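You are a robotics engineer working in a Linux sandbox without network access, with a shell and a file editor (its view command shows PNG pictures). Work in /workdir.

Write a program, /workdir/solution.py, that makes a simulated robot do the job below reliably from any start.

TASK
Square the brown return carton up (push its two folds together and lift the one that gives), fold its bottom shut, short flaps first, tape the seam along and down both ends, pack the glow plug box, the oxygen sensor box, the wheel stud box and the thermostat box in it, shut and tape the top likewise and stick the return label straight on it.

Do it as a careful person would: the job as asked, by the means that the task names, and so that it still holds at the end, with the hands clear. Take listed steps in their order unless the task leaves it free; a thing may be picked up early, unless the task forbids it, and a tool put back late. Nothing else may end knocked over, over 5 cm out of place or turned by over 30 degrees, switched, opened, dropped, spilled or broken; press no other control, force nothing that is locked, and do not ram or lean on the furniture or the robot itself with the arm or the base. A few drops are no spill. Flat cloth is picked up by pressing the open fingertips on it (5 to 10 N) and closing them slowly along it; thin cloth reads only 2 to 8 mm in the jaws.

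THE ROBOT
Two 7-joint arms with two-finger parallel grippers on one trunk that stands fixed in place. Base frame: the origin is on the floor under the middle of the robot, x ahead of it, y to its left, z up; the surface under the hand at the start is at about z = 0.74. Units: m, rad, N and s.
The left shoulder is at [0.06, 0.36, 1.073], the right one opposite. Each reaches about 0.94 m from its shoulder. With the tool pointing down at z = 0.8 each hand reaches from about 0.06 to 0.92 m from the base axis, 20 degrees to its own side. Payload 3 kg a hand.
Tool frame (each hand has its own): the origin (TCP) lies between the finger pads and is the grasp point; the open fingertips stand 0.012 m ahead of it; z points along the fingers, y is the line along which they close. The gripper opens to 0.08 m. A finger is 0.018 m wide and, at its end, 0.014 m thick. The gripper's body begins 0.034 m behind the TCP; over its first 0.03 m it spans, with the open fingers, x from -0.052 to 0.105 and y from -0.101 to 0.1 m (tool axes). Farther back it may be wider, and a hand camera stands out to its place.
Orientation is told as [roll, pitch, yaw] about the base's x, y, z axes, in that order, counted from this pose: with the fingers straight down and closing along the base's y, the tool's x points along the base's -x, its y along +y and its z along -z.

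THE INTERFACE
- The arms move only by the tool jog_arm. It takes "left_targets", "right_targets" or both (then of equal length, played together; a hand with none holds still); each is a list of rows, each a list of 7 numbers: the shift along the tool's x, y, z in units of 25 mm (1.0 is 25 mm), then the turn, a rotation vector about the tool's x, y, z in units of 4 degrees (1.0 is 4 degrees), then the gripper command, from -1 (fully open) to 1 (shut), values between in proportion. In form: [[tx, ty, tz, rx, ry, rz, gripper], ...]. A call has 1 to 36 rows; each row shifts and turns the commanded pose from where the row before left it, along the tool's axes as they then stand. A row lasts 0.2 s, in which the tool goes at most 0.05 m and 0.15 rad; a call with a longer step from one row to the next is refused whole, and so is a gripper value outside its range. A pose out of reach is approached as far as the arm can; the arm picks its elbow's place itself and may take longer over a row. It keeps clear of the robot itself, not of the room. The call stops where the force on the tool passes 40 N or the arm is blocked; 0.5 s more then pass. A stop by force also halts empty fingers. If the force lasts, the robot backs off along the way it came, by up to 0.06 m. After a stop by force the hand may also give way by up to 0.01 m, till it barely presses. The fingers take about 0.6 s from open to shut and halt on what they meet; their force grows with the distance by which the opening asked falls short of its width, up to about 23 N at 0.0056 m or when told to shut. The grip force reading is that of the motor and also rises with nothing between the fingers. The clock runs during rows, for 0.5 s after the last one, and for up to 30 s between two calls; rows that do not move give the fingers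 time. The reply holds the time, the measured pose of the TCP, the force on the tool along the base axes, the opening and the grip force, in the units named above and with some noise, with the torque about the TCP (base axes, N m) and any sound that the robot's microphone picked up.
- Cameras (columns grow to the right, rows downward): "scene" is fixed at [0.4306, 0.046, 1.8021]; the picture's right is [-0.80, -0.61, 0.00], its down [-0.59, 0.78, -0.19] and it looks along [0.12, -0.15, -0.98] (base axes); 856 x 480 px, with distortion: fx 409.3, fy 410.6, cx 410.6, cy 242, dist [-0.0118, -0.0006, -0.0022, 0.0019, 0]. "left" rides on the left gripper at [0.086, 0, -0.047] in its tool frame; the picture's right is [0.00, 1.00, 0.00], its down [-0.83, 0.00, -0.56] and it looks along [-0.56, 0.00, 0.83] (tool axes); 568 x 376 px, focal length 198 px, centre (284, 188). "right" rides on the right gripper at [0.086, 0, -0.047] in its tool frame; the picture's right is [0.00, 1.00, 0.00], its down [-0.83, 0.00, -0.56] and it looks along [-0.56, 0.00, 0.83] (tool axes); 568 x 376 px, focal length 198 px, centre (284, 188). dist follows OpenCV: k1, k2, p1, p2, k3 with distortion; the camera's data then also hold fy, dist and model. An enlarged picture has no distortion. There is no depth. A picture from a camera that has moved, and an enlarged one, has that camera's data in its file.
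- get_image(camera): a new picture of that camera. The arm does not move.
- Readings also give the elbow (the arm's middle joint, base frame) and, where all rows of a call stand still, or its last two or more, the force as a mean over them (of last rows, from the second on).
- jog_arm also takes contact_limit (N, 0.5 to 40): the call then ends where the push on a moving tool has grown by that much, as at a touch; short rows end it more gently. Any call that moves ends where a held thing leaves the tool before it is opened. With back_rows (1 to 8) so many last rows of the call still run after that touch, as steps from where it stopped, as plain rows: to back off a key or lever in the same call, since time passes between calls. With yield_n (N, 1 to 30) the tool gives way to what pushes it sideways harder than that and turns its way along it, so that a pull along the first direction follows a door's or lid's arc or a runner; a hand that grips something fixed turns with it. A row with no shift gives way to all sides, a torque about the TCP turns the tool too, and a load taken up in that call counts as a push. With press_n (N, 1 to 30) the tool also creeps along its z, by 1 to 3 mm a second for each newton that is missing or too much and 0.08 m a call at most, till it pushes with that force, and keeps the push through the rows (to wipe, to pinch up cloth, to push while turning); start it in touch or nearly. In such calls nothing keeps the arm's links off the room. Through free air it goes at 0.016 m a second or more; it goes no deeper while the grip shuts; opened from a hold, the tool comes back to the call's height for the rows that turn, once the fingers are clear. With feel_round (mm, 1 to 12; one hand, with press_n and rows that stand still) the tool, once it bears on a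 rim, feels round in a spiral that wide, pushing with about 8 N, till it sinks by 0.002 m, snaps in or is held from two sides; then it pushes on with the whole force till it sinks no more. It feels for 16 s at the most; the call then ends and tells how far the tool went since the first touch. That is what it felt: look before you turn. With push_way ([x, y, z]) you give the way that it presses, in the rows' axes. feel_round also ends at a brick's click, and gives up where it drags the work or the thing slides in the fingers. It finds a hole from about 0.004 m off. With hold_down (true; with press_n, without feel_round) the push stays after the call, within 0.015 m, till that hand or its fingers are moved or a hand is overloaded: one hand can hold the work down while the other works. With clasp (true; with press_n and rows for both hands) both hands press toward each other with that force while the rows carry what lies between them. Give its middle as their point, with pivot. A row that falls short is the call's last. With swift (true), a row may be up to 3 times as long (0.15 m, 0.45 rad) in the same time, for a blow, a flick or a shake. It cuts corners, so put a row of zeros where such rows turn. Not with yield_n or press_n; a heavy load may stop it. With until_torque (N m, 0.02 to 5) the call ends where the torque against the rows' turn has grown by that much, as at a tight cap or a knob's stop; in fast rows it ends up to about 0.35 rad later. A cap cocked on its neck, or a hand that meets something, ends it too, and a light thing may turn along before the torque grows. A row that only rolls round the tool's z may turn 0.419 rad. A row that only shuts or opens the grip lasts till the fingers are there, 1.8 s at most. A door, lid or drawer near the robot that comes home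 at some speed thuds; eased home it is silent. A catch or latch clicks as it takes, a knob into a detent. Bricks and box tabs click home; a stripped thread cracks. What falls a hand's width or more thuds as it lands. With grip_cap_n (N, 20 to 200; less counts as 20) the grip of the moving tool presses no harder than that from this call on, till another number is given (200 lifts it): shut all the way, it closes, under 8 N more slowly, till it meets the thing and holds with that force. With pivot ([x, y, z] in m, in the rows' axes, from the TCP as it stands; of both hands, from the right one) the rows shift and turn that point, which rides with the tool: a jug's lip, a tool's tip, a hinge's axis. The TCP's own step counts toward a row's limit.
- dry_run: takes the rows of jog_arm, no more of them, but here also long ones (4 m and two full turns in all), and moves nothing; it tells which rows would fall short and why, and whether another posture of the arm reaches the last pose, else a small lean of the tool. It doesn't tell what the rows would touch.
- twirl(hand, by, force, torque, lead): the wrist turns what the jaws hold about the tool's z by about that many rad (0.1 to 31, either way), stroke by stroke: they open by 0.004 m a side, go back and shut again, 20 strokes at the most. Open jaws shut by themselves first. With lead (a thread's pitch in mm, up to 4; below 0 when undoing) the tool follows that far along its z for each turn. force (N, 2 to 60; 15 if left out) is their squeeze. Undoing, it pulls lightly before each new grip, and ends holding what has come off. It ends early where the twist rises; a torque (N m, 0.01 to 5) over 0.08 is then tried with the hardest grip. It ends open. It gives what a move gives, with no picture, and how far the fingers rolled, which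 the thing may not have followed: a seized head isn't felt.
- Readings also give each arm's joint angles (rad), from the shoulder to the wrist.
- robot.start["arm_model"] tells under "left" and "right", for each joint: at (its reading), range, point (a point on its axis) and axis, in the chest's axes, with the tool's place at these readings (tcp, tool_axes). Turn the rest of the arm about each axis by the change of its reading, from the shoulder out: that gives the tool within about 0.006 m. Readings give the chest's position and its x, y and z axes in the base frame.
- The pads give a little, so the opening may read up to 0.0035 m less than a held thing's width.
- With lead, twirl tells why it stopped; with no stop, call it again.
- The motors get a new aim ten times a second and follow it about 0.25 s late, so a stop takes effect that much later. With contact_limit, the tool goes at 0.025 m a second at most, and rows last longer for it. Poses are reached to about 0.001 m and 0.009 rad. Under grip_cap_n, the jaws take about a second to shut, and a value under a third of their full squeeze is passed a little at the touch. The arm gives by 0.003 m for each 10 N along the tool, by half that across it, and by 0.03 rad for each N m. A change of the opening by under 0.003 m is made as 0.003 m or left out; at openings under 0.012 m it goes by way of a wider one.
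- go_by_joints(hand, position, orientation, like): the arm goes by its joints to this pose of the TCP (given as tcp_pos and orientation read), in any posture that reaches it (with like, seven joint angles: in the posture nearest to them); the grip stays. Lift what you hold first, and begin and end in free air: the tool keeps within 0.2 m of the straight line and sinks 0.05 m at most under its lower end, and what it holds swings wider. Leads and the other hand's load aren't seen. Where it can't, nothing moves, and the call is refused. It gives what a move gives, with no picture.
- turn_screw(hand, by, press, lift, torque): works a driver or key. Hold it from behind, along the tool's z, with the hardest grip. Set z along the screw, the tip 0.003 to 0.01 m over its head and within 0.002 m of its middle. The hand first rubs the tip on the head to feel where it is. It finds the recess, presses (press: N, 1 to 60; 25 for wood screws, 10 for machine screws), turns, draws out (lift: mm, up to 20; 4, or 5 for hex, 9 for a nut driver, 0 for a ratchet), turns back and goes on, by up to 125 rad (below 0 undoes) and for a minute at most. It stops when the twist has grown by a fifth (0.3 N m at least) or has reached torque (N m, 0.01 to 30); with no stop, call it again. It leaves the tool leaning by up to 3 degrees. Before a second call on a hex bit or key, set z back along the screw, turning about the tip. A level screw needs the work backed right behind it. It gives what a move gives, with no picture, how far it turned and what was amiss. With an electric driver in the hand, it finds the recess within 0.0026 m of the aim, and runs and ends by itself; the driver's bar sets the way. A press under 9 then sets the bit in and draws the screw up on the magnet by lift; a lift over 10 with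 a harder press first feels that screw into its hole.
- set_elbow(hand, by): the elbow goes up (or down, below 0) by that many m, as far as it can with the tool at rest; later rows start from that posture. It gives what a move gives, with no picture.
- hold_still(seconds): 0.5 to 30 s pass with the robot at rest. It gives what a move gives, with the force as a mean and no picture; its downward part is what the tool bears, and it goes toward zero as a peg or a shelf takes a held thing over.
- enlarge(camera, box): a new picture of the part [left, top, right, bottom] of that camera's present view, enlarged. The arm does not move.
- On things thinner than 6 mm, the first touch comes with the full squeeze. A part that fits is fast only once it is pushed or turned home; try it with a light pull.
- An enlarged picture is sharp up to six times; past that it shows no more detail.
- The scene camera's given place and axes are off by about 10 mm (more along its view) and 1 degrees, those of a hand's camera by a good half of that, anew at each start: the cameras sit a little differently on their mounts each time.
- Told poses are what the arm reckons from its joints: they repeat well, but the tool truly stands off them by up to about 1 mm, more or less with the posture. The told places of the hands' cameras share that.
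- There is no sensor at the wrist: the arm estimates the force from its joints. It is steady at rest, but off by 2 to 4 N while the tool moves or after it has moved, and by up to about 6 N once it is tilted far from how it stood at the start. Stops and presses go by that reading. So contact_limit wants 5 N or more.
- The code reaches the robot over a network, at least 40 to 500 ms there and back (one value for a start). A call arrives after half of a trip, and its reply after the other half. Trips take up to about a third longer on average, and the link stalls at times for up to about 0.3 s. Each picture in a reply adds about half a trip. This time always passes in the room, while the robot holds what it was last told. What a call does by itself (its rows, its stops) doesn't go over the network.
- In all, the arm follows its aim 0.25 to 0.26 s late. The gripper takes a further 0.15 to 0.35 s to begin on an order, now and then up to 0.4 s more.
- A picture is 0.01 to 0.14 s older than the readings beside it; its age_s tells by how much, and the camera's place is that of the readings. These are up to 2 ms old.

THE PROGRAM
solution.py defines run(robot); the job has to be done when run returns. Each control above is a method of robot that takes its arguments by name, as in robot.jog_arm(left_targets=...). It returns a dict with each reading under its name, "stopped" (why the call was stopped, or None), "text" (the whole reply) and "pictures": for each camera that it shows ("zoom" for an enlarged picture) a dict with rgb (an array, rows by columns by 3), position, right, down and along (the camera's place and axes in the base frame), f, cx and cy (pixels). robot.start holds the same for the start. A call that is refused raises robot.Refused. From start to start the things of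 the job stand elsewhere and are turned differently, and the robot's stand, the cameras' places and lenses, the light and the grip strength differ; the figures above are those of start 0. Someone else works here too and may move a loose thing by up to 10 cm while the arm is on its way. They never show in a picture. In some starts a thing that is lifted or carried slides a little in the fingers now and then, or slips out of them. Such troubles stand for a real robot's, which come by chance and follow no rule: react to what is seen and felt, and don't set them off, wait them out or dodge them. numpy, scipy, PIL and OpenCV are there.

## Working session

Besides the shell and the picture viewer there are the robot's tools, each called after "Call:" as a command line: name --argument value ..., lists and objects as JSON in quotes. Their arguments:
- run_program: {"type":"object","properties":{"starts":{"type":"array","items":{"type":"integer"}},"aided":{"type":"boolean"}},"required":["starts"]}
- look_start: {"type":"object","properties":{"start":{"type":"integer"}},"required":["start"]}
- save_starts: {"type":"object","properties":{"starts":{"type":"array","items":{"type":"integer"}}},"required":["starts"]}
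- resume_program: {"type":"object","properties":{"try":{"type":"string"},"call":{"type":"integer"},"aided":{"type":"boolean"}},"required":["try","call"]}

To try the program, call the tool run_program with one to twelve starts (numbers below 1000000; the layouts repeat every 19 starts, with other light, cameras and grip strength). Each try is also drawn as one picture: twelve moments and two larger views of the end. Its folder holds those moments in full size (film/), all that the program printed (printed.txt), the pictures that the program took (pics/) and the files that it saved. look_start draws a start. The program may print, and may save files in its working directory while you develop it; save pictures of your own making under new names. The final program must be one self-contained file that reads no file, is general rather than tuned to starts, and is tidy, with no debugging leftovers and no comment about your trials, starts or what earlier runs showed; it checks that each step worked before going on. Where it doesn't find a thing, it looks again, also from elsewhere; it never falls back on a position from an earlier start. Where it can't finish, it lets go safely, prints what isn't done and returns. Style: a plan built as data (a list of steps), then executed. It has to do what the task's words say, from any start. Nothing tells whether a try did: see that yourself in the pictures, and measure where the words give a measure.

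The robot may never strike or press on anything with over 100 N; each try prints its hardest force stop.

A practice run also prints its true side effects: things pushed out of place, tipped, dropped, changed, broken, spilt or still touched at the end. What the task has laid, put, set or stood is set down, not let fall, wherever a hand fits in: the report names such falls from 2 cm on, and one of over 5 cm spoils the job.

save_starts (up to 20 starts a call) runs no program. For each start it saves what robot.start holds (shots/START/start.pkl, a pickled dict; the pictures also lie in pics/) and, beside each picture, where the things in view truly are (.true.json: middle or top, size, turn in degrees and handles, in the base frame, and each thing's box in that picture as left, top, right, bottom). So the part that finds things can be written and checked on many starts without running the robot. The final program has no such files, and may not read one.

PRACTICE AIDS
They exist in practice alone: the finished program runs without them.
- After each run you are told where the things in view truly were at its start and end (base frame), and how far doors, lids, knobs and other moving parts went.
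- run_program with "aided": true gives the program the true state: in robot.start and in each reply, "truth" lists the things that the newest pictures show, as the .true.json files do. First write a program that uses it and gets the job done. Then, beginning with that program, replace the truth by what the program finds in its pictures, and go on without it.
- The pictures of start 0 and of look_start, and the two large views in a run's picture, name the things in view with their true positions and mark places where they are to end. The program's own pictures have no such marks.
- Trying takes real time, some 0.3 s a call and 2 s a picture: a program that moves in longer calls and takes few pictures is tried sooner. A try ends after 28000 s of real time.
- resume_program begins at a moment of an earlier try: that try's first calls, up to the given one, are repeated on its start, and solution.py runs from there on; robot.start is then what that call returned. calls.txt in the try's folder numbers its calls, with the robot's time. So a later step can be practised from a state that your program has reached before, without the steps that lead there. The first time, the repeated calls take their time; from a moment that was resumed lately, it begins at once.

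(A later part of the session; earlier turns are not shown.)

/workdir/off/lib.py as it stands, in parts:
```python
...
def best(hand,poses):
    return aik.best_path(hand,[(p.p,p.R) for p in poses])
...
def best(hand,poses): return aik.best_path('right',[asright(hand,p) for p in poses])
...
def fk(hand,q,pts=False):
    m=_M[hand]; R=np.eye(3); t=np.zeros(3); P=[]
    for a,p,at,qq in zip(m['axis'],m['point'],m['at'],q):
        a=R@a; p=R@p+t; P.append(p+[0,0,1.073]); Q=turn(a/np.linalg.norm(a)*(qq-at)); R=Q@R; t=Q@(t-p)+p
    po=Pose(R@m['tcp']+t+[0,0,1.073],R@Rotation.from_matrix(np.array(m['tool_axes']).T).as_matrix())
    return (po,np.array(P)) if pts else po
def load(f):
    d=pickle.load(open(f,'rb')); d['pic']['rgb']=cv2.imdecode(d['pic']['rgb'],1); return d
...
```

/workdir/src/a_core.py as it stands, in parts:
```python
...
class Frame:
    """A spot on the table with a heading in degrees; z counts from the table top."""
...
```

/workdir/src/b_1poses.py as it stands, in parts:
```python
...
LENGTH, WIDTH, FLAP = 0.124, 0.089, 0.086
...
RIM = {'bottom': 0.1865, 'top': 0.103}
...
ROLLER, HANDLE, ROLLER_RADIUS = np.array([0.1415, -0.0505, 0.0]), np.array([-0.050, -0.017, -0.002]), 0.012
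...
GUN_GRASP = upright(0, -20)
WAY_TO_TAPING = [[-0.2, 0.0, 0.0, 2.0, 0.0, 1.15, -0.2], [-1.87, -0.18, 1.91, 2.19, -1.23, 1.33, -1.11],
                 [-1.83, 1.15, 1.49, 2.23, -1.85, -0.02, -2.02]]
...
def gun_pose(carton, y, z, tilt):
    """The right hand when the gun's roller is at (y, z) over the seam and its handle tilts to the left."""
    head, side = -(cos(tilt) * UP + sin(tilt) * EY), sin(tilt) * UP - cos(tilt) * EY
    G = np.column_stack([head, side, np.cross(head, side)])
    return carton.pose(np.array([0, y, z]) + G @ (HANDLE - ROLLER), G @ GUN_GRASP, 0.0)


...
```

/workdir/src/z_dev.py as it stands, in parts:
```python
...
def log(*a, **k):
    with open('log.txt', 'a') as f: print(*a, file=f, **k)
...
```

Call:
run_program --starts '[38,39,40,47]' --aided true

```text
start 38: the program ran to its end; ended at 278 s after 159 calls; force stops 0; side effects: pr gun is still touched; picture: runs/071_start38/film.png
truly, at the start (base frame, m): brown return carton middle [0.6, -0.165, 0.742], turned -90.0 degrees; glow plug box middle [0.655, 0.221, 0.754], turned 79.0 degrees; brown return carton inside top [0.555, -0.165, 0.828], turned -90.0 degrees; oxygen sensor box middle [0.597, 0.029, 0.762], turned 47.0 degrees; wheel stud box middle [0.492, 0.152, 0.76], turned 50.0 degrees; thermostat box middle [0.486, 0.035, 0.765], turned 131.0 degrees; return label middle [0.705, 0.095, 0.815], turned -90.0 degrees; brown return carton back bottom flap middle [0.506, -0.335, 0.752], turned to 0.0 degrees (shut 90.0, open 0.0); brown return carton back wall middle [0.6, -0.335, 0.752], turned to 178.0 degrees (shut 90.0, open 0.0); brown return carton front bottom flap middle [0.506, -0.165, 0.742], turned to 0.0 degrees (shut 90.0, open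 0.0); brown return carton back top flap middle [0.694, -0.335, 0.752], turned to 0.0 degrees (shut 90.0, open 0.0); brown return carton left bottom flap middle [0.51, -0.13, 0.749], turned to 0.0 degrees (shut 90.0, open 0.0); brown return carton left wall middle [0.6, -0.13, 0.749], turned to 2.0 degrees (shut 90.0, open 0.0); brown return carton front top flap middle [0.694, -0.165, 0.742], turned to 0.0 degrees (shut 90.0, open 0.0); brown return carton left top flap middle [0.69, -0.13, 0.749], turned to 0.0 degrees (shut 90.0, open 0.0); label feeder middle [0.731, 0.095, 0.777], turned -90.0 degrees
truly, at the end (base frame, m): brown return carton middle [0.49, -0.244, 0.876], turned -77.0 degrees; glow plug box middle [0.655, 0.221, 0.754], turned 79.0 degrees; brown return carton inside top [0.574, -0.225, 0.921], turned -77.0 degrees; oxygen sensor box middle [0.78, 0.241, 0.762], turned 47.0 degrees; wheel stud box middle [0.492, 0.152, 0.76], turned 50.0 degrees; thermostat box middle [0.54, 0.24, 0.765], turned 131.0 degrees; return label middle [0.705, 0.095, 0.815], turned -90.0 degrees; red tape gun middle [0.561, -0.509, 1.054], turned -142.0 degrees; brown return carton right bottom flap middle [0.594, -0.304, 0.923], turned to 90.4 degrees (shut 90.0, open 0.0); brown return carton front bottom flap middle [0.521, -0.237, 0.956], turned to 48.5 degrees (shut 90.0, open 0.0); brown return carton back bottom flap middle [0.628, -0.217, 0.955], turned to 50.3 degrees (shut 90.0, open 0.0); brown return carton back wall middle [0.66, -0.21, 0.876], turned to 91.8 degrees (shut 90.0, open 0.0); brown return carton left bottom flap middle [0.556, -0.151, 0.924], turned to 88.8 degrees (shut 90.0, open 0.0); brown return carton front top flap middle [0.489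, -0.245, 0.783], turned to -0.7 degrees (shut 90.0, open 0.0); brown return carton back top flap middle [0.659, -0.21, 0.783], turned to 2.1 degrees (shut 90.0, open 0.0)
truly, parts that move: brown return carton back bottom flap turns from 90 (shut) to 0 (open) degrees: 0 at the start, 0 to 86.3 on the way, 50.3 at the end; brown return carton back wall turns from 90 (shut) to 0 (open) degrees: 178 at the start, 45.5 to 178 on the way, 91.8 at the end; brown return carton front bottom flap turns from 90 (shut) to 0 (open) degrees: 0 at the start, 0 to 83.5 on the way, 48.5 at the end; brown return carton back top flap turns from 90 (shut) to 0 (open) degrees: 0 at the start, 0 to 3 on the way, 2.1 at the end; brown return carton left bottom flap turns from 90 (shut) to 0 (open) degrees: 0 at the start, -1.2 to 146.3 on the way, 88.8 at the end; brown return carton left wall turns from 90 (shut) to 0 (open) degrees: 2 at the start, 2 to 134.5 on the way, 88.2 at the end; brown return carton front top flap turns from 90 (shut) to 0 (open) degrees: 0 at the start, -1.2 to 0.6 on the way, -0.7 at the end; brown return carton left top flap turns from 90 (shut) to 0 (open) degrees: 0 at the start, 0 to 0 on the way, 0 at the end

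start 39: the program ran to its end; ended at 40 s after 48 calls; force stops 0; side effects: pr sensor broken; pr sensor is still touched; picture: runs/071_start39/film.png
truly, at the start (base frame, m): brown return carton middle [0.7, -0.065, 0.742], turned -90.0 degrees; glow plug box middle [0.552, 0.184, 0.754], turned 175.0 degrees; brown return carton inside top [0.655, -0.065, 0.828], turned -90.0 degrees; oxygen sensor box middle [0.688, 0.144, 0.762], turned -120.0 degrees; wheel stud box middle [0.594, 0.322, 0.76], turned -155.0 degrees; thermostat box middle [0.68, 0.349, 0.765], turned -151.0 degrees; return label middle [0.805, 0.195, 0.815], turned -90.0 degrees; brown return carton back bottom flap middle [0.606, -0.235, 0.752], turned to 0.0 degrees (shut 90.0, open 0.0); brown return carton back wall middle [0.7, -0.235, 0.752], turned to 178.0 degrees (shut 90.0, open 0.0); brown return carton front bottom flap middle [0.606, -0.065, 0.742], turned to 0.0 degrees (shut 90.0, open 0.0); brown return carton left bottom flap middle [0.61, -0.03, 0.749], turned to 0.0 degrees (shut 90.0, open 0.0); brown return carton left wall middle [0.7, -0.03, 0.749], turned to 2.0 degrees (shut 90.0, open 0.0); brown return carton back top flap middle [0.794, -0.235, 0.752], turned to 0.0 degrees (shut 90.0, open 0.0); label feeder middle [0.831, 0.195, 0.777], turned -90.0 degrees; brown return carton front top flap middle [0.794, -0.065, 0.742], turned to 0.0 degrees (shut 90.0, open 0.0); brown return carton left top flap middle [0.79, -0.03, 0.749], turned to 0.0 degrees (shut 90.0, open 0.0)
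truly, at the end (base frame, m): brown return carton middle [0.7, -0.065, 0.742], turned -90.0 degrees; glow plug box middle [0.552, 0.184, 0.754], turned 175.0 degrees; brown return carton inside top [0.655, -0.065, 0.828], turned -90.0 degrees; oxygen sensor box middle [0.688, 0.144, 0.763], turned -120.0 degrees; wheel stud box middle [0.594, 0.322, 0.76], turned -155.0 degrees; thermostat box middle [0.68, 0.349, 0.765], turned -151.0 degrees; return label middle [0.805, 0.195, 0.815], turned -90.0 degrees; label feeder middle [0.831, 0.195, 0.777], turned -90.0 degrees; brown return carton left wall middle [0.7, -0.03, 0.749], turned to 2.0 degrees (shut 90.0, open 0.0); brown return carton left bottom flap middle [0.61, -0.03, 0.749], turned to 0.0 degrees (shut 90.0, open 0.0); brown return carton left top flap middle [0.79, -0.03, 0.749], turned to 0.0 degrees (shut 90.0, open 0.0); brown return carton front bottom flap middle [0.606, -0.065, 0.742], turned to 0.0 degrees (shut 90.0, open 0.0); brown return carton front top flap middle [0.794, -0.065, 0.742], turned to 0.0 degrees (shut 90.0, open 0.0); brown return carton back wall middle [0.7, -0.235, 0.752], turned to 178.0 degrees (shut 90.0, open 0.0); brown return carton back bottom flap middle [0.606, -0.235, 0.752], turned to 0.0 degrees (shut 90.0, open 0.0); brown return carton back top flap middle [0.794, -0.235, 0.752], turned to 0.0 degrees (shut 90.0, open 0.0)
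truly, parts that move: brown return carton back bottom flap turns from 90 (shut) to 0 (open) degrees: 0 at the start, 0 to 0 on the way, 0 at the end; brown return carton back wall turns from 90 (shut) to 0 (open) degrees: 178 at the start, 178 to 178 on the way, 178 at the end; brown return carton front bottom flap turns from 90 (shut) to 0 (open) degrees: 0 at the start, 0 to 0 on the way, 0 at the end; brown return carton left bottom flap turns from 90 (shut) to 0 (open) degrees: 0 at the start, 0 to 0 on the way, 0 at the end; brown return carton left wall turns from 90 (shut) to 0 (open) degrees: 2 at the start, 2 to 2 on the way, 2 at the end; brown return carton back top flap turns from 90 (shut) to 0 (open) degrees: 0 at the start, 0 to 0 on the way, 0 at the end; brown return carton front top flap turns from 90 (shut) to 0 (open) degrees: 0 at the start, 0 to 0 on the way, 0 at the end; brown return carton left top flap turns from 90 (shut) to 0 (open) degrees: 0 at the start, 0 to 0 on the way, 0 at the end

start 40: the program ran to its end; ended at 57 s after 62 calls; force stops 1, the hardest at 40 N; side effects: pr carton left is still touched; picture: runs/071_start40/film.png
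truly, at the start (base frame, m): brown return carton middle [0.501, -0.104, 0.742], turned -84.0 degrees; glow plug box middle [0.536, 0.109, 0.754], turned -47.0 degrees; brown return carton inside top [0.456, -0.109, 0.828], turned -84.0 degrees; oxygen sensor box middle [0.714, 0.286, 0.762], turned 155.0 degrees; wheel stud box middle [0.445, 0.316, 0.76], turned 45.0 degrees; thermostat box middle [0.596, 0.247, 0.765], turned -112.0 degrees; return label middle [0.69, 0.112, 0.815], turned -97.0 degrees; brown return carton back top flap middle [0.612, -0.263, 0.752], turned to 0.0 degrees (shut 90.0, open 0.0); brown return carton front top flap middle [0.594, -0.094, 0.742], turned to 0.0 degrees (shut 90.0, open 0.0); brown return carton left top flap middle [0.586, -0.06, 0.749], turned to 0.0 degrees (shut 90.0, open 0.0); leaflet middle [0.925, -0.116, 0.873], turned -96.0 degrees; brown return carton back wall middle [0.519, -0.273, 0.752], turned to 178.0 degrees (shut 90.0, open 0.0); brown return carton left wall middle [0.497, -0.069, 0.749], turned to 2.0 degrees (shut 90.0, open 0.0); label feeder middle [0.716, 0.109, 0.777], turned -97.0 degrees; brown return carton left bottom flap middle [0.407, -0.079, 0.749], turned to 0.0 degrees (shut 90.0, open 0.0); brown return carton back bottom flap middle [0.426, -0.283, 0.752], turned to 0.0 degrees (shut 90.0, open 0.0)
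truly, at the end (base frame, m): brown return carton middle [0.501, -0.105, 0.742], turned -84.0 degrees; glow plug box middle [0.481, 0.16, 0.754], turned -2.0 degrees; brown return carton inside top [0.457, -0.11, 0.828], turned -84.0 degrees; oxygen sensor box middle [0.714, 0.286, 0.762], turned 155.0 degrees; wheel stud box middle [0.445, 0.316, 0.76], turned 45.0 degrees; thermostat box middle [0.596, 0.247, 0.765], turned -112.0 degrees; return label middle [0.69, 0.112, 0.815], turned -97.0 degrees; brown return carton back wall middle [0.52, -0.274, 0.752], turned to 178.0 degrees (shut 90.0, open 0.0); brown return carton left wall middle [0.498, -0.07, 0.749], turned to 2.0 degrees (shut 90.0, open 0.0); brown return carton right bottom flap middle [0.434, -0.318, 0.745], turned to -0.0 degrees (shut 90.0, open 0.0); brown return carton right top flap middle [0.613, -0.299, 0.745], turned to -0.0 degrees (shut 90.0, open 0.0); brown return carton front bottom flap middle [0.408, -0.115, 0.742], turned to 0.0 degrees (shut 90.0, open 0.0); brown return carton left bottom flap middle [0.408, -0.08, 0.749], turned to 0.0 degrees (shut 90.0, open 0.0); brown return carton front top flap middle [0.595, -0.095, 0.742], turned to 0.0 degrees (shut 90.0, open 0.0); brown return carton left top flap middle [0.587, -0.06, 0.749], turned to 0.0 degrees (shut 90.0, open 0.0); brown return carton back bottom flap middle [0.426, -0.284, 0.752], turned to 0.0 degrees (shut 90.0, open 0.0)
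truly, parts that move: brown return carton back top flap turns from 90 (shut) to 0 (open) degrees: 0 at the start, 0 to 0 on the way, 0 at the end; brown return carton front top flap turns from 90 (shut) to 0 (open) degrees: 0 at the start, 0 to 0 on the way, 0 at the end; brown return carton left top flap turns from 90 (shut) to 0 (open) degrees: 0 at the start, 0 to 0 on the way, 0 at the end; brown return carton back wall turns from 90 (shut) to 0 (open) degrees: 178 at the start, 178 to 178 on the way, 178 at the end; brown return carton left wall turns from 90 (shut) to 0 (open) degrees: 2 at the start, 2 to 2 on the way, 2 at the end; brown return carton left bottom flap turns from 90 (shut) to 0 (open) degrees: 0 at the start, 0 to 0 on the way, 0 at the end; brown return carton back bottom flap turns from 90 (shut) to 0 (open) degrees: 0 at the start, 0 to 0 on the way, 0 at the end; brown return carton front bottom flap turns from 90 (shut) to 0 (open) degrees: 0 at the start, 0 to 0 on the way, 0 at the end

start 47: the program ran to its end; ended at 76 s after 68 calls; force stops 1, the hardest at 40 N; side effects: pr carton back is still touched; picture: runs/071_start47/film.png
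truly, at the start (base frame, m): brown return carton middle [0.6, -0.115, 0.742], turned -90.0 degrees; glow plug box middle [0.446, 0.271, 0.754], turned -112.0 degrees; brown return carton inside top [0.555, -0.115, 0.828], turned -90.0 degrees; oxygen sensor box middle [0.683, 0.274, 0.762], turned 120.0 degrees; wheel stud box middle [0.542, 0.318, 0.76], turned -87.0 degrees; thermostat box middle [0.564, 0.074, 0.765], turned -117.0 degrees; return label middle [0.705, 0.145, 0.815], turned -90.0 degrees; brown return carton back bottom flap middle [0.506, -0.285, 0.752], turned to 0.0 degrees (shut 90.0, open 0.0); brown return carton back wall middle [0.6, -0.285, 0.752], turned to 178.0 degrees (shut 90.0, open 0.0); brown return carton front bottom flap middle [0.506, -0.115, 0.742], turned to 0.0 degrees (shut 90.0, open 0.0); brown return carton left bottom flap middle [0.51, -0.08, 0.749], turned to 0.0 degrees (shut 90.0, open 0.0); brown return carton left wall middle [0.6, -0.08, 0.749], turned to 2.0 degrees (shut 90.0, open 0.0); label feeder middle [0.731, 0.145, 0.777], turned -90.0 degrees; brown return carton back top flap middle [0.694, -0.285, 0.752], turned to 0.0 degrees (shut 90.0, open 0.0); brown return carton front top flap middle [0.694, -0.115, 0.742], turned to 0.0 degrees (shut 90.0, open 0.0); brown return carton left top flap middle [0.69, -0.08, 0.749], turned to 0.0 degrees (shut 90.0, open 0.0)
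truly, at the end (base frame, m): brown return carton middle [0.6, -0.115, 0.742], turned -90.0 degrees; glow plug box middle [0.446, 0.271, 0.754], turned -112.0 degrees; oxygen sensor box middle [0.683, 0.274, 0.762], turned 120.0 degrees; wheel stud box middle [0.542, 0.318, 0.76], turned -87.0 degrees; thermostat box middle [0.579, 0.22, 0.765], turned -116.0 degrees; return label middle [0.705, 0.145, 0.815], turned -90.0 degrees; brown return carton back wall middle [0.6, -0.285, 0.751], turned to 178.0 degrees (shut 90.0, open 0.0); brown return carton left wall middle [0.6, -0.08, 0.749], turned to 2.0 degrees (shut 90.0, open 0.0); brown return carton right top flap middle [0.69, -0.321, 0.744], turned to -0.0 degrees (shut 90.0, open 0.0); brown return carton front top flap middle [0.694, -0.116, 0.742], turned to 0.0 degrees (shut 90.0, open 0.0); brown return carton right bottom flap middle [0.51, -0.32, 0.744], turned to -0.0 degrees (shut 90.0, open 0.0); brown return carton left top flap middle [0.69, -0.08, 0.749], turned to 0.0 degrees (shut 90.0, open 0.0); brown return carton back top flap middle [0.694, -0.285, 0.751], turned to 0.0 degrees (shut 90.0, open 0.0); brown return carton front bottom flap middle [0.507, -0.115, 0.742], turned to 0.0 degrees (shut 90.0, open 0.0); brown return carton left bottom flap middle [0.51, -0.08, 0.749], turned to 0.0 degrees (shut 90.0, open 0.0); brown return carton back bottom flap middle [0.506, -0.285, 0.751], turned to 0.0 degrees (shut 90.0, open 0.0)
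truly, parts that move: brown return carton back bottom flap turns from 90 (shut) to 0 (open) degrees: 0 at the start, 0 to 0 on the way, 0 at the end; brown return carton back wall turns from 90 (shut) to 0 (open) degrees: 178 at the start, 178 to 178 on the way, 178 at the end; brown return carton front bottom flap turns from 90 (shut) to 0 (open) degrees: 0 at the start, 0 to 0 on the way, 0 at the end; brown return carton left bottom flap turns from 90 (shut) to 0 (open) degrees: 0 at the start, 0 to 0 on the way, 0 at the end; brown return carton left wall turns from 90 (shut) to 0 (open) degrees: 2 at the start, 2 to 2 on the way, 2 at the end; brown return carton back top flap turns from 90 (shut) to 0 (open) degrees: 0 at the start, 0 to 0 on the way, 0 at the end; brown return carton front top flap turns from 90 (shut) to 0 (open) degrees: 0 at the start, 0 to 0 on the way, 0 at the end; brown return carton left top flap turns from 90 (shut) to 0 (open) degrees: 0 at the start, 0 to 0 on the way, 0 at the end
```

```bash
cd /workdir; cat > dev/LL <<'E'
#!/bin/bash
# logs of the newest batch: LL [tail lines] [start]
n=$(ls runs | tail -1 | cut -c1-3); 
for d in /workdir/runs/${n}_start${2:-*}; do echo "##### $(basename $d)"; sed 's/ @@.*//; s/RESUME/@/' $d/log.txt | grep -vE "^ +(File|\^|~)|^    [a-z]" | tail -${1:-200} | cut -c1-220; done
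E
chmod +x dev/LL; dev/LL
```

```text
##### 071_start38
== 0 check the cameras @ 1 t=1.1
scene misses [0.1 0.3 0.2 0.3 0.3 0.1]
left misses [0.4 0.  0.2 0.  0.2 0. ]
right misses [0.3 0.3 0.2 0.2 0.6 0.2]
== 1 find the things @ 24 t=22.2
== 2 choose where to work @ 39 t=22.2
station [ 0.565 -0.225] goal [-0.01  0.08] -2 lying [ 0.03 -0.  ] 8
== 3 square the carton up @ 39 t=22.2
#46 t=41 grip | l e=[-1,0,1] F=[1,0,2] g=54.4
#50 t=48 set down | l e=[0,0,1] F=[0,-1,-1] g=54.4
#62 t=69 grip | l e=[-1,0,0] F=[1,-1,0] g=47.2
#66   !jog_arm stopped in row 6 (left hand): the force on the tool changed by as much as was asked; the commanded pose now lies on the row's line, as far along as the tool got
#66 t=77 set down | l e=[0,0,0] F=[0,0,0] g=47.2
#75 t=94 press | l e=[-1,0,9] F=[-2,4,15] g=0.0 | r e=[0,0,8] F=[-7,3,21] g=0.0
#92 t=131 hook0.005 | l e=[0,1,2] F=[2,3,3] g=0.0 | r e=[0,-2,5] F=[-5,-4,14] g=0.0
#94 t=136 over | r e=[0,0,0] F=[1,3,5] g=0.0
#100   tube: [-27. -25.] -10 fit 0.979 skew 4 [] err [44.  0.] 0.2 | lw=90
== 4 stand it bottom up @ 100 t=151.6
#106 t=164 pinch | l e=[-1,1,1] F=[3,-1,1] g=3.4
#109 t=175 down | l e=[-1,1,3] F=[0,1,4] g=3.4
#114   !set_elbow left hand out of reach, approached as far as the arm can: row 1
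#118   bottom open: [13. -2.] 4 fit 0.985 skew -6 [3. 4. 6. 4.] err [ 6. -8.] 0.0 | lw=86
== 5 fold the short bottom flaps @ 118 t=193.5
#123 t=205 short | l e=[1,-1,3] F=[0,-4,6] g=80.0 | r e=[0,1,1] F=[-2,1,8] g=80.0
#129   bottom half shut: [12. -2.] 3 fit 0.972 skew -5 [95. 97. -2.  3.] err [5. 2.] 0.4 | lbf=89 lw=90 rbf=90
== 6 fold the long bottom flaps @ 129 t=224.3
#134 t=236 long | l e=[0,-1,6] F=[1,-3,9] g=80.0 | r e=[0,-1,3] F=[-1,-1,12] g=80.0
#140   bottom folded: [ 9. -4.] 7 fit 0.962 skew -5 [92. 91. 55. 52.] err [ 0. -3.] 1.5 | bbf=50 fbf=48 lbf=89 lw=88 rbf=90
== 7 tape the bottom @ 140 t=253.2
#149 t=265 grip | r e=[-1,-2,-1] F=[0,2,6] g=22.1
   REFUSED go_by_joints it found no way there; nothing moved
   REFUSED go_by_joints it found no way there; nothing moved
   REFUSED go_by_joints it found no way there; nothing moved
^
Refused: it found no way there; nothing moved

#156   S fail bbf=50 carton=[-86,6,136]/-77/90 fbf=48 lbf=89 rbf=90 red=[-84,-268,314]/-142/96
END 156 t=277
##### 071_start39
== 0 check the cameras @ 1 t=1.1
scene misses [0.1 0.1 0.2 0.3 0.1 0.1]
left misses [0.4 0.2 0.6 0.4 0.4 0.2]
right misses [0.7 0.2 0.2 0.2 1.  0.5]
== 1 find the things @ 24 t=20.5
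== 2 choose where to work @ 39 t=20.5
station [ 0.625 -0.162] goal [0.01 0.1 ] 3 lying [ 0.03 -0.  ] 8
== 3 square the carton up @ 39 t=20.5
#46   !jog_arm heard: crack
#46 t=40 grip | l e=[0,-1,0] F=[-2,-1,2] g=45.0
me; carry_out(job, step)
<run_path>.Trouble: the fingers did not get a proper hold

#48   S fail carton=[700,-65,742]/-90/0 glow=[552,184,754]/175/0 oxygen=[688,144,763]/-120/0
END 48 t=40
##### 071_start40
== 0 check the cameras @ 1 t=1.1
scene misses [0.  0.2 0.3 0.4 0.2 0.1]
left misses [0.3 0.5 0.3 0.5 0.3 0. ]
right misses [0.3 0.7 0.3 0.5 0.3 0.3]
== 1 find the things @ 24 t=20.3
== 2 choose where to work @ 40 t=20.3
station [ 0.575 -0.212] goal [0.01 0.08] -2 lying [ 0.03 -0.  ] 8
== 3 square the carton up @ 40 t=20.3
#47 t=36 grip | l e=[0,1,0] F=[-1,-1,-1] g=40.7
#51 t=43 set down | l e=[0,1,0] F=[-3,0,0] g=40.7
#60   !jog_arm stopped in row 5 (right hand): the force on the tool passed its limit at 40 N (the readings are from after the stop); the commanded pose is now the measured one
06, in slide_blank
<run_path>.Trouble: a move was cut short: stopped in row 5 (right hand): the force on the tool passed its limit at 40 N (the readings are from after the stop); the commanded pose is now the measured one

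#62   S fail carton=[501,-105,742]/-84/0 glow=[481,160,754]/-2/0 red=[627,-543,769]/-5/0
END 62 t=57
##### 071_start47
== 0 check the cameras @ 1 t=1.2
scene misses [0.3 0.3 0.3 0.2 0.1 0.2]
left misses [0.1 0.3 0.2 0.1 0.3 0.1]
right misses [0.5 0.6 0.6 0.  0.  0.6]
== 1 find the things @ 24 t=22.4
== 2 choose where to work @ 39 t=22.4
station [ 0.575 -0.2  ] goal [-0.01  0.1 ] -2 lying [ 0.03 -0.  ] 8
== 3 square the carton up @ 39 t=22.4
#43   see thermostat box hover room 13 NONE
#53 t=53 grip | l e=[1,-1,0] F=[1,2,-3] g=54.3
#57 t=60 set down | l e=[1,-1,1] F=[0,0,-2] g=54.3
#66   !jog_arm stopped in row 5 (right hand): the force on the tool passed its limit at 40 N (the readings are from after the stop); the commanded pose is now the measured one
06, in slide_blank
<run_path>.Trouble: a move was cut short: stopped in row 5 (right hand): the force on the tool passed its limit at 40 N (the readings are from after the stop); the commanded pose is now the measured one

#68   S fail carton=[600,-115,742]/-90/0
END 68 t=75
```

```bash
cd /workdir; sed -n 44,49p runs/071_start39/calls.txt | cut -c1-250; cat runs/071_start39/printed.txt | head; cd off; python3 - <<'E'
from lib import *
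for s in (38,39,40,47):
    for f in sorted(glob.glob(f'../runs/071_start{s}/p0*.pkl')):
        d=pickle.load(open(f,'rb'))
        if 'left_gripper_force' in d and max(d['left_gripper_force'],d['right_gripper_force'])>3: print(s,f[-8:],d['left_finger_gap'],d['left_gripper_force'],d['right_finger_gap'],d['right_gripper_force'])
E
```

```text
44 34.1 s jog_arm
45 37.5 s jog_arm
46 39.5 s jog_arm
47 39.6 s get_image
48 39.8 s enlarge
38 0007.pkl 0.0 21.8 0.0 21.8
38 0008.pkl 0.0 21.8 0.0 21.8
38 0011.pkl 0.0 22.2 0.0 22.3
38 0012.pkl 0.0 22.2 0.0 22.3
38 0015.pkl 0.0 22.0 0.0 21.8
38 0016.pkl 0.0 22.0 0.0 21.8
38 0155.pkl 0.0798 0.0 0.0221 27.9
38 0156.pkl 0.0798 0.0 0.0221 27.9
39 0007.pkl 0.0 27.2 0.0 27.4
39 0008.pkl 0.0 27.2 0.0 27.4
39 0011.pkl 0.0 27.5 0.0 27.4
39 0012.pkl 0.0 27.5 0.0 27.4
39 0015.pkl 0.0 27.0 0.0 26.9
39 0016.pkl 0.0 27.0 0.0 26.9
39 0047.pkl 0.045 33.2 0.08 0.1
39 0048.pkl 0.045 33.2 0.08 0.1
40 0007.pkl 0.0 29.9 0.0 29.6
40 0008.pkl 0.0 29.9 0.0 29.6
40 0011.pkl 0.0 29.4 0.0 29.3
40 0012.pkl 0.0 29.4 0.0 29.3
40 0015.pkl 0.0 29.7 0.0 29.0
40 0016.pkl 0.0 29.7 0.0 29.0
40 0061.pkl 0.0 30.0 0.0101 0.1
40 0062.pkl 0.0 30.0 0.0101 0.1
47 0007.pkl 0.0 23.6 0.0 22.9
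47 0008.pkl 0.0 23.6 0.0 22.9
47 0011.pkl 0.0 23.4 0.0 23.2
47 0012.pkl 0.0 23.4 0.0 23.2
47 0015.pkl 0.0 23.0 0.0 23.7
47 0016.pkl 0.0 23.0 0.0 23.7
47 0067.pkl 0.0 22.1 0.0 3.4
47 0068.pkl 0.0 22.1 0.0 3.4
```

```bash
cd /workdir
sed -n 149,156p runs/071_start38/calls.txt; cd off; python3 - <<'E'
from lib import *
d=pickle.load(open('../runs/071_start38/p0155.pkl','rb')); print(d['right_joint angles'], d['right_elbow'])
print(np.array(pickle.load(open('/workdir/shots/0/start.pkl','rb'))['arm_model']['right']['range']))
W=np.array(WAY_TO_TAPING)
for a,b in zip(W,W[1:]):
    for k in np.linspace(0,1,6):
        q=a+(b-a)*k; po,P=fk('right',q,True); G=po.R@GUN_GRASP.T
        print(q,'tcp',po.p,'z',po.R[:,2],'elb',P[3],'roller',po.p+G@(ROLLER-HANDLE))
C=Frame((0.57,-0.2),8)
for rim in RIM.values():
    top_, wall = rim+ROLLER_RADIUS, LENGTH+ROLLER_RADIUS
    Wp=[(-0.20,0.24,-30),(-wall,rim-0.042,-50),(-wall,top_,-25),(-0.117,top_,10),(0.117,top_,10),(wall,top_,40),(wall,rim-0.045,70),(wall+0.12,rim+0.02,70)]
    r=best('right',[gun_pose(C,*w) for w in Wp]); print(r)
    print(gun_pose(C,*Wp[0]).p,gun_pose(C,*Wp[0]).R[:,2])
E
```

```text
149 265.3 s jog_arm
150 266.8 s jog_arm
151 267.0 s dry_run
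152 271.5 s jog_arm
153 273.2 s go_by_joints
154 276.6 s go_by_joints
155 277.2 s get_image
156 277.5 s enlarge
[0.08, 0.065, 0.012, 2.182, -1.337, 1.47, -1.065] [0.163, -0.351, 1.383]
[[-2.86  2.86]
 [-1.73  1.73]
 [-2.86  2.86]
 [ 0.1   3.04]
 [-2.86  2.86]
 [-0.58  3.12]
 [-3.65  2.08]]
[-0.2   0.    0.    2.    0.    1.15 -0.2 ] tcp [ 0.6  -0.47  1.1 ] z [-0.01  0.   -1.  ] elb [ 0.14 -0.38  1.39] roller [ 0.78 -0.5   1.03]
[-0.53 -0.04  0.38  2.04 -0.25  1.19 -0.38] tcp [ 0.58 -0.48  1.1 ] z [-0.07 -0.23 -0.97] elb [ 0.13 -0.37  1.39] roller [ 0.76 -0.47  1.02]
[-0.87 -0.07  0.76  2.08 -0.49  1.22 -0.56] tcp [ 0.57 -0.49  1.11] z [-0.11 -0.48 -0.87] elb [ 0.13 -0.35  1.39] roller [ 0.72 -0.45  0.99]
[-1.2  -0.11  1.15  2.11 -0.74  1.26 -0.75] tcp [ 0.57 -0.5   1.11] z [-0.11 -0.71 -0.7 ] elb [ 0.13 -0.33  1.39] roller [ 0.68 -0.46  0.96]
[-1.54 -0.14  1.53  2.15 -0.98  1.29 -0.93] tcp [ 0.57 -0.51  1.11] z [-0.07 -0.88 -0.47] elb [ 0.14 -0.32  1.39] roller [ 0.63 -0.48  0.93]
[-1.87 -0.18  1.91  2.19 -1.23  1.33 -1.11] tcp [ 0.59 -0.5   1.1 ] z [ 0.03 -0.97 -0.24] elb [ 0.16 -0.3   1.38] roller [ 0.59 -0.52  0.91]
[-1.87 -0.18  1.91  2.19 -1.23  1.33 -1.11] tcp [ 0.59 -0.5   1.1 ] z [ 0.03 -0.97 -0.24] elb [ 0.16 -0.3   1.38] roller [ 0.59 -0.52  0.91]
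[-1.86  0.09  1.83  2.2  -1.35  1.06 -1.29] tcp [ 0.62 -0.52  1.1 ] z [ 0.27 -0.82 -0.5 ] elb [ 0.13 -0.39  1.39] roller [ 0.61 -0.48  0.91]
[-1.85  0.35  1.74  2.21 -1.48  0.79 -1.47] tcp [ 0.65 -0.52  1.1 ] z [ 0.5  -0.57 -0.65] elb [ 0.11 -0.47  1.37] roller [ 0.63 -0.45  0.92]
[-1.85  0.62  1.66  2.21 -1.6   0.52 -1.66] tcp [ 0.66 -0.52  1.1 ] z [ 0.7  -0.26 -0.67] elb [ 0.09 -0.55  1.33] roller [ 0.63 -0.42  0.94]
[-1.84  0.88  1.57  2.22 -1.73  0.25 -1.84] tcp [ 0.65 -0.51  1.11] z [ 0.84  0.06 -0.54] elb [ 0.08 -0.62  1.27] roller [ 0.62 -0.4   0.95]
[-1.83  1.15  1.49  2.23 -1.85 -0.02 -2.02] tcp [ 0.63 -0.49  1.11] z [ 0.9   0.33 -0.29] elb [ 0.06 -0.66  1.2 ] roller [ 0.61 -0.37  0.96]
(np.float64(0.7275506117375112), array([[-1.85,  0.92,  1.48,  2.06, -2.37, -0.23, -1.3 ,  0.07, -0.63,  1.26,  0.45, -0.67,  1.17,  0.35],
       [-1.84,  0.99,  1.47,  2.09, -2.37, -0.2 , -1.32,  0.07, -0.64,  1.24,  0.45, -0.66,  1.14,  0.38],
       [-1.83,  1.06,  1.44,  2.11, -2.38, -0.17, -1.35,  0.07, -0.65,  1.22,  0.45, -0.66,  1.12,  0.41],
       [-1.82,  1.13,  1.42,  2.12, -2.39, -0.15, -1.37,  0.07, -0.66,  1.2 ,  0.45, -0.66,  1.09,  0.43],
       [-1.81,  1.2 ,  1.4 ,  2.13, -2.39, -0.13, -1.4 ,  0.07, -0.67,  1.17,  0.45, -0.66,  1.07,  0.45],
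       [-1.8 ,  1.27,  1.37,  2.14, -2.4 , -0.12, -1.42,  0.07, -0.68,  1.15,  0.44, -0.65,  1.04,  0.46],
       [-1.8 ,  1.34,  1.35,  2.14, -2.42, -0.11, -1.42,  0.07, -0.68,  1.13,  0.44, -0.65,  1.02,  0.39],
       [-1.79,  1.4 ,  1.32,  2.13, -2.44, -0.11, -1.42,  0.07, -0.68,  1.11,  0.44, -0.65,  0.99,  0.33],
       [-1.79,  1.46,  1.29,  2.13, -2.44, -0.11, -1.44,  0.07, -0.69,  1.08,  0.44, -0.64,  0.97,  0.27],
       [-1.8 ,  1.43,  1.33,  2.17, -2.44, -0.06, -1.47,  0.07, -0.69,  1.1 ,  0.44, -0.64,  0.99,  0.3 ],
       [-1.82,  1.4 ,  1.37,  2.21, -2.42, -0.02, -1.49,  0.06, -0.68,  1.11,  0.44, -0.63,  1.01,  0.33],
       [-1.83,  1.36,  1.41,  2.24, -2.41,  0.02, -1.52,  0.06, -0.68,  1.13,  0.44, -0.62,  1.03,  0.37],
       [-1.84,  1.33,  1.45,  2.27, -2.39,  0.06, -1.54,  0.06, -0.68,  1.14,  0.43, -0.61,  1.06,  0.4 ],
       [-1.85,  1.29,  1.5 ,  2.3 , -2.37,  0.1 , -1.56,  0.05, -0.68,  1.16,  0.43, -0.6 ,  1.08,  0.44],
       [-1.86,  1.24,  1.55,  2.32, -2.34,  0.13, -1.59,  0.05, -0.67,  1.17,  0.43, -0.59,  1.1 ,  0.49],
       [-1.88,  1.2 ,  1.59,  2.34, -2.31,  0.15, -1.61,  0.05, -0.66,  1.19,  0.43, -0.58,  1.12,  0.53],
       [-1.88,  1.2 ,  1.63,  2.37, -2.33,  0.22, -1.64,  0.05, -0.66,  1.19,  0.42, -0.56,  1.13,  0.53],
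       [-1.88,  1.19,  1.67,  2.41, -2.34,  0.29, -1.66,  0.05, -0.66,  1.2 ,  0.42, -0.54,  1.14,  0.52],
       [-1.87,  1.18,  1.71,  2.44, -2.35,  0.36, -1.68,  0.05, -0.66,  1.2 ,  0.42, -0.52,  1.15,  0.51],
       [-1.86,  1.17,  1.75,  2.47, -2.36,  0.43, -1.71,  0.06, -0.66,  1.21,  0.41, -0.5 ,  1.16,  0.5 ],
       [-1.85,  1.15,  1.79,  2.5 , -2.36,  0.49, -1.73,  0.06, -0.65,  1.22,  0.41, -0.48,  1.17,  0.5 ],
       [-1.83,  1.13,  1.83,  2.52, -2.36,  0.56, -1.76,  0.06, -0.65,  1.23,  0.41, -0.46,  1.18,  0.5 ],
       [-1.82,  1.11,  1.87,  2.54, -2.35,  0.62, -1.78,  0.07, -0.64,  1.24,  0.4 , -0.44,  1.19,  0.5 ],
       [-1.8 ,  1.08,  1.91,  2.55, -2.34,  0.68, -1.8 ,  0.08, -0.64,  1.25,  0.4 , -0.42,  1.2 ,  0.49],
       [-1.76,  1.07,  1.92,  2.57, -2.33,  0.72, -1.78,  0.09, -0.63,  1.25,  0.4 , -0.4 ,  1.2 ,  0.47],
       [-1.72,  1.06,  1.94,  2.58, -2.33,  0.77, -1.76,  0.1 , -0.63,  1.25,  0.4 , -0.38,  1.2 ,  0.46],
       [-1.67,  1.06,  1.95,  2.58, -2.32,  0.82, -1.73,  0.11, -0.63,  1.26,  0.39, -0.36,  1.2 ,  0.46],
       [-1.63,  1.04,  1.96,  2.58, -2.31,  0.87, -1.71,  0.12, -0.62,  1.26,  0.39, -0.34,  1.21,  0.46],
       [-1.58,  1.03,  1.97,  2.58, -2.3 ,  0.91, -1.68,  0.13, -0.62,  1.26,  0.39, -0.32,  1.21,  0.46],
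       [-1.52,  1.01,  1.97,  2.58, -2.28,  0.95, -1.66,  0.15, -0.61,  1.27,  0.39, -0.3 ,  1.21,  0.46],
       [-1.47,  1.  ,  1.97,  2.57, -2.27,  0.99, -1.64,  0.16, -0.6 ,  1.27,  0.39, -0.28,  1.21,  0.47],
       [-1.41,  0.97,  1.97,  2.56, -2.26,  1.03, -1.61,  0.17, -0.59,  1.28,  0.38, -0.26,  1.21,  0.48],
       [-1.34,  0.99,  1.96,  2.54, -2.25,  1.1 , -1.61,  0.19, -0.58,  1.27,  0.38, -0.24,  1.21,  0.5 ],
       [-1.26,  1.01,  1.95,  2.53, -2.25,  1.16, -1.61,  0.21, -0.58,  1.27,  0.38, -0.22,  1.21,  0.51],
       [-1.18,  1.03,  1.93,  2.51, -2.26,  1.23, -1.61,  0.23, -0.57,  1.26,  0.37, -0.2 ,  1.21,  0.53],
       [-1.1 ,  1.04,  1.92,  2.49, -2.26,  1.29, -1.61,  0.25, -0.55,  1.26,  0.37, -0.19,  1.21,  0.55],
       [-1.02,  1.04,  1.9 ,  2.47, -2.26,  1.36, -1.66,  0.26, -0.54,  1.26,  0.37, -0.16,  1.21,  0.57],
       [-0.94,  1.03,  1.87,  2.45, -2.26,  1.43, -1.71,  0.28, -0.52,  1.26,  0.36, -0.14,  1.21,  0.59],
       [-0.86,  1.02,  1.84,  2.42, -2.27,  1.49, -1.76,  0.29, -0.5 ,  1.26,  0.36, -0.12,  1.21,  0.59],
       [-0.78,  1.  ,  1.81,  2.39, -2.27,  1.55, -1.8 ,  0.3 , -0.48,  1.26,  0.35, -0.1 ,  1.2 ,  0.59],
       [-0.7 ,  0.99,  1.78,  2.36, -2.27,  1.6 , -1.85,  0.31, -0.46,  1.26,  0.35, -0.08,  1.2 ,  0.59],
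       [-0.62,  0.97,  1.74,  2.32, -2.27,  1.65, -1.9 ,  0.31, -0.44,  1.26,  0.35, -0.05,  1.19,  0.59],
       [-0.54,  0.96,  1.69,  2.28, -2.27,  1.69, -1.95,  0.32, -0.42,  1.26,  0.34, -0.03,  1.19,  0.59],
       [-0.47,  0.95,  1.64,  2.26, -2.28,  1.72, -1.97,  0.32, -0.4 ,  1.26,  0.34, -0.02,  1.17,  0.58],
       [-0.41,  0.94,  1.58,  2.24, -2.29,  1.74, -2.  ,  0.33, -0.39,  1.26,  0.34, -0.01,  1.16,  0.57],
       [-0.34,  0.93,  1.52,  2.22, -2.3 ,  1.77, -2.02,  0.33, -0.37,  1.26,  0.33,  0.01,  1.14,  0.56],
       [-0.27,  0.93,  1.45,  2.2 , -2.31,  1.79, -2.04,  0.33, -0.35,  1.26,  0.33,  0.02,  1.13,  0.55],
       [-0.2 ,  0.92,  1.38,  2.17, -2.31,  1.81, -2.07,  0.33, -0.33,  1.25,  0.33,  0.03,  1.11,  0.55],
       [-0.13,  0.91,  1.31,  2.13, -2.31,  1.82, -2.09,  0.33, -0.31,  1.25,  0.33,  0.05,  1.09,  0.55],
       [-0.05,  0.91,  1.24,  2.1 , -2.31,  1.83, -2.12,  0.33, -0.29,  1.25,  0.32,  0.06,  1.07,  0.55],
       [ 0.01,  0.95,  1.2 ,  2.07, -2.34,  1.87, -2.16,  0.33, -0.28,  1.23,  0.32,  0.07,  1.06,  0.52],
       [ 0.05,  0.96,  1.2 ,  2.02, -2.33,  1.87, -2.19,  0.33, -0.27,  1.23,  0.32,  0.09,  1.06,  0.53],
       [ 0.1 ,  0.96,  1.19,  1.97, -2.32,  1.87, -2.21,  0.33, -0.26,  1.23,  0.31,  0.1 ,  1.07,  0.54],
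       [ 0.14,  0.97,  1.19,  1.92, -2.31,  1.87, -2.24,  0.32, -0.25,  1.23,  0.31,  0.12,  1.08,  0.55],
       [ 0.19,  0.97,  1.18,  1.86, -2.3 ,  1.87, -2.26,  0.32, -0.23,  1.23,  0.31,  0.13,  1.09,  0.56],
       [ 0.24,  0.97,  1.17,  1.8 , -2.29,  1.87, -2.28,  0.31, -0.22,  1.22,  0.31,  0.15,  1.09,  0.57],
       [ 0.29,  0.97,  1.15,  1.74, -2.28,  1.86, -2.31,  0.31, -0.21,  1.22,  0.3 ,  0.17,  1.1 ,  0.58],
       [ 0.35,  0.97,  1.13,  1.67, -2.26,  1.85, -2.33,  0.3 , -0.19,  1.22,  0.3 ,  0.18,  1.11,  0.6 ]]))
[ 0.62 -0.52  1.13] [ 0.91  0.3  -0.3 ]
(np.float64(1.2041765249483631), array([[-1.85,  0.92,  1.48,  2.06, -2.37, -0.23, -1.3 ,  0.07, -0.63,  1.26,  0.45, -0.67,  1.17,  0.35],
       [-1.84,  0.99,  1.47,  2.09, -2.39, -0.2 , -1.32,  0.07, -0.64,  1.24,  0.45, -0.66,  1.14,  0.38],
       [-1.83,  1.06,  1.45,  2.1 , -2.4 , -0.17, -1.35,  0.07, -0.65,  1.22,  0.45, -0.66,  1.12,  0.41],
       [-1.82,  1.13,  1.42,  2.12, -2.42, -0.14, -1.37,  0.07, -0.66,  1.2 ,  0.45, -0.66,  1.09,  0.44],
       [-1.81,  1.19,  1.4 ,  2.12, -2.44, -0.12, -1.4 ,  0.07, -0.67,  1.18,  0.45, -0.66,  1.07,  0.42],
       [-1.8 ,  1.26,  1.37,  2.13, -2.45, -0.11, -1.42,  0.07, -0.68,  1.15,  0.44, -0.66,  1.04,  0.41],
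       [-1.8 ,  1.32,  1.35,  2.13, -2.49, -0.1 , -1.42,  0.07, -0.68,  1.13,  0.44, -0.66,  1.02,  0.37],
       [-1.79,  1.38,  1.32,  2.12, -2.52, -0.09, -1.42,  0.07, -0.68,  1.11,  0.44, -0.66,  1.  ,  0.34],
       [-1.79,  1.44,  1.3 ,  2.11, -2.55, -0.09, -1.42,  0.07, -0.69,  1.09,  0.44, -0.65,  0.98,  0.29],
       [-1.78,  1.49,  1.27,  2.09, -2.6 , -0.1 , -1.4 ,  0.07, -0.69,  1.07,  0.44, -0.65,  0.96,  0.24],
       [-1.77,  1.54,  1.25,  2.07, -2.65, -0.1 , -1.37,  0.07, -0.69,  1.06,  0.45, -0.65,  0.93,  0.19],
       [-1.76,  1.59,  1.23,  2.04, -2.69, -0.11, -1.35,  0.08, -0.68,  1.04,  0.45, -0.65,  0.91,  0.14],
       [-1.76,  1.64,  1.2 ,  2.02, -2.72, -0.13, -1.35,  0.08, -0.68,  1.02,  0.45, -0.65,  0.89,  0.09],
       [-1.77,  1.6 ,  1.23,  2.07, -2.71, -0.07, -1.37,  0.07, -0.68,  1.04,  0.44, -0.64,  0.91,  0.13],
       [-1.79,  1.57,  1.26,  2.13, -2.69, -0.02, -1.42,  0.07, -0.69,  1.05,  0.44, -0.63,  0.93,  0.16],
       [-1.8 ,  1.54,  1.29,  2.18, -2.66,  0.03, -1.47,  0.07, -0.69,  1.06,  0.44, -0.62,  0.95,  0.19],
       [-1.81,  1.51,  1.32,  2.23, -2.63,  0.08, -1.52,  0.06, -0.69,  1.07,  0.43, -0.61,  0.97,  0.22],
       [-1.82,  1.48,  1.36,  2.27, -2.6 ,  0.14, -1.56,  0.06, -0.69,  1.08,  0.43, -0.6 ,  0.99,  0.25],
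       [-1.83,  1.45,  1.4 ,  2.31, -2.58,  0.18, -1.59,  0.06, -0.69,  1.1 ,  0.43, -0.59,  1.02,  0.28],
       [-1.84,  1.42,  1.44,  2.34, -2.55,  0.23, -1.64,  0.06, -0.68,  1.11,  0.43, -0.58,  1.04,  0.31],
       [-1.84,  1.42,  1.47,  2.39, -2.57,  0.31, -1.66,  0.06, -0.68,  1.11,  0.42, -0.56,  1.05,  0.29],
       [-1.83,  1.41,  1.5 ,  2.43, -2.59,  0.38, -1.68,  0.06, -0.68,  1.12,  0.42, -0.54,  1.06,  0.27],
       [-1.82,  1.4 ,  1.53,  2.47, -2.61,  0.45, -1.71,  0.06, -0.68,  1.12,  0.42, -0.52,  1.07,  0.25],
       [-1.8 ,  1.39,  1.56,  2.51, -2.62,  0.53, -1.73,  0.07, -0.68,  1.13,  0.41, -0.5 ,  1.08,  0.24],
       [-1.78,  1.35,  1.59,  2.54, -2.63,  0.59, -1.73,  0.08, -0.68,  1.14,  0.41, -0.48,  1.09,  0.23],
       [-1.76,  1.31,  1.62,  2.57, -2.63,  0.66, -1.73,  0.08, -0.67,  1.16,  0.41, -0.46,  1.1 ,  0.23],
       [-1.74,  1.26,  1.65,  2.59, -2.63,  0.72, -1.73,  0.09, -0.67,  1.18,  0.4 , -0.44,  1.11,  0.23],
       [-1.71,  1.2 ,  1.69,  2.61, -2.62,  0.77, -1.73,  0.1 , -0.66,  1.2 ,  0.4 , -0.42,  1.12,  0.24],
       [-1.67,  1.16,  1.71,  2.62, -2.61,  0.81, -1.68,  0.11, -0.65,  1.21,  0.4 , -0.4 ,  1.13,  0.25],
       [-1.63,  1.15,  1.72,  2.63, -2.6 ,  0.86, -1.66,  0.13, -0.65,  1.21,  0.4 , -0.38,  1.13,  0.26],
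       [-1.58,  1.14,  1.73,  2.64, -2.59,  0.91, -1.64,  0.14, -0.64,  1.22,  0.4 , -0.36,  1.13,  0.27],
       [-1.53,  1.13,  1.73,  2.64, -2.57,  0.96, -1.61,  0.15, -0.64,  1.22,  0.39, -0.34,  1.13,  0.29],
       [-1.48,  1.11,  1.74,  2.64, -2.56,  1.  , -1.59,  0.17, -0.63,  1.22,  0.39, -0.32,  1.13,  0.3 ],
       [-1.42,  1.1 ,  1.75,  2.64, -2.54,  1.05, -1.56,  0.18, -0.62,  1.23,  0.39, -0.3 ,  1.13,  0.32],
       [-1.36,  1.08,  1.75,  2.63, -2.52,  1.09, -1.54,  0.2 , -0.61,  1.23,  0.39, -0.28,  1.14,  0.34],
       [-1.3 ,  1.06,  1.75,  2.62, -2.5 ,  1.13, -1.52,  0.21, -0.6 ,  1.24,  0.39, -0.26,  1.14,  0.36],
       [-1.24,  1.04,  1.75,  2.6 , -2.48,  1.17, -1.49,  0.22, -0.58,  1.25,  0.38, -0.24,  1.14,  0.38],
       [-1.17,  1.01,  1.74,  2.58, -2.46,  1.2 , -1.47,  0.24, -0.57,  1.25,  0.38, -0.22,  1.14,  0.4 ],
       [-1.1 ,  1.03,  1.73,  2.57, -2.45,  1.25, -1.47,  0.25, -0.56,  1.25,  0.38, -0.2 ,  1.14,  0.41],
       [-1.03,  1.04,  1.72,  2.54, -2.44,  1.3 , -1.47,  0.27, -0.55,  1.24,  0.38, -0.18,  1.14,  0.42],
       [-0.95,  0.99,  1.7 ,  2.52, -2.41,  1.35, -1.49,  0.28, -0.52,  1.26,  0.37, -0.16,  1.14,  0.45],
       [-0.87,  0.98,  1.67,  2.49, -2.39,  1.41, -1.54,  0.29, -0.5 ,  1.26,  0.37, -0.14,  1.14,  0.47],
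       [-0.79,  0.97,  1.64,  2.46, -2.38,  1.47, -1.59,  0.3 , -0.48,  1.26,  0.36, -0.12,  1.14,  0.48],
       [-0.7 ,  0.95,  1.61,  2.43, -2.36,  1.52, -1.64,  0.31, -0.46,  1.26,  0.36, -0.09,  1.13,  0.5 ],
       [-0.61,  0.94,  1.57,  2.39, -2.35,  1.57, -1.68,  0.32, -0.44,  1.26,  0.35, -0.07,  1.13,  0.51],
       [-0.53,  0.93,  1.53,  2.35, -2.33,  1.62, -1.73,  0.32, -0.42,  1.26,  0.35, -0.05,  1.12,  0.53],
       [-0.44,  0.91,  1.49,  2.3 , -2.32,  1.65, -1.78,  0.33, -0.39,  1.26,  0.35, -0.03,  1.12,  0.54],
       [-0.36,  0.91,  1.42,  2.27, -2.32,  1.68, -1.8 ,  0.33, -0.37,  1.26,  0.34, -0.01,  1.1 ,  0.54],
       [-0.28,  0.91,  1.36,  2.24, -2.32,  1.71, -1.83,  0.33, -0.36,  1.25,  0.34,  0.  ,  1.09,  0.54],
       [-0.2 ,  0.9 ,  1.29,  2.21, -2.32,  1.73, -1.85,  0.33, -0.34,  1.25,  0.34,  0.01,  1.07,  0.54],
       [-0.12,  0.9 ,  1.22,  2.17, -2.32,  1.74, -1.88,  0.33, -0.31,  1.25,  0.33,  0.03,  1.05,  0.54],
       [-0.03,  0.9 ,  1.14,  2.13, -2.31,  1.76, -1.9 ,  0.33, -0.29,  1.24,  0.33,  0.04,  1.04,  0.55],
       [ 0.03,  0.95,  1.1 ,  2.09, -2.33,  1.8 , -1.95,  0.34, -0.28,  1.23,  0.33,  0.05,  1.02,  0.53],
       [ 0.09,  0.99,  1.06,  2.05, -2.35,  1.83, -2.  ,  0.34, -0.26,  1.21,  0.33,  0.07,  1.  ,  0.51],
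       [ 0.14,  1.03,  1.01,  2.01, -2.37,  1.86, -2.04,  0.34, -0.25,  1.2 ,  0.32,  0.08,  0.98,  0.49],
       [ 0.18,  1.03,  1.02,  1.96, -2.36,  1.86, -2.07,  0.34, -0.24,  1.2 ,  0.32,  0.09,  0.99,  0.5 ],
       [ 0.22,  1.04,  1.02,  1.92, -2.34,  1.86, -2.09,  0.33, -0.23,  1.2 ,  0.32,  0.11,  1.  ,  0.52],
       [ 0.25,  1.04,  1.02,  1.87, -2.33,  1.86, -2.12,  0.33, -0.22,  1.2 ,  0.31,  0.12,  1.  ,  0.53],
       [ 0.3 ,  1.04,  1.02,  1.82, -2.32,  1.85, -2.14,  0.32, -0.21,  1.2 ,  0.31,  0.14,  1.01,  0.54],
       [ 0.34,  1.04,  1.01,  1.76, -2.3 ,  1.85, -2.16,  0.31, -0.2 ,  1.19,  0.31,  0.16,  1.02,  0.56],
       [ 0.39,  1.04,  1.  ,  1.7 , -2.28,  1.84, -2.19,  0.31, -0.18,  1.19,  0.31,  0.17,  1.03,  0.58],
       [ 0.44,  1.04,  0.98,  1.64, -2.26,  1.82, -2.21,  0.3 , -0.17,  1.19,  0.3 ,  0.19,  1.03,  0.6 ]]))
[ 0.62 -0.52  1.13] [ 0.91  0.3  -0.3 ]
```

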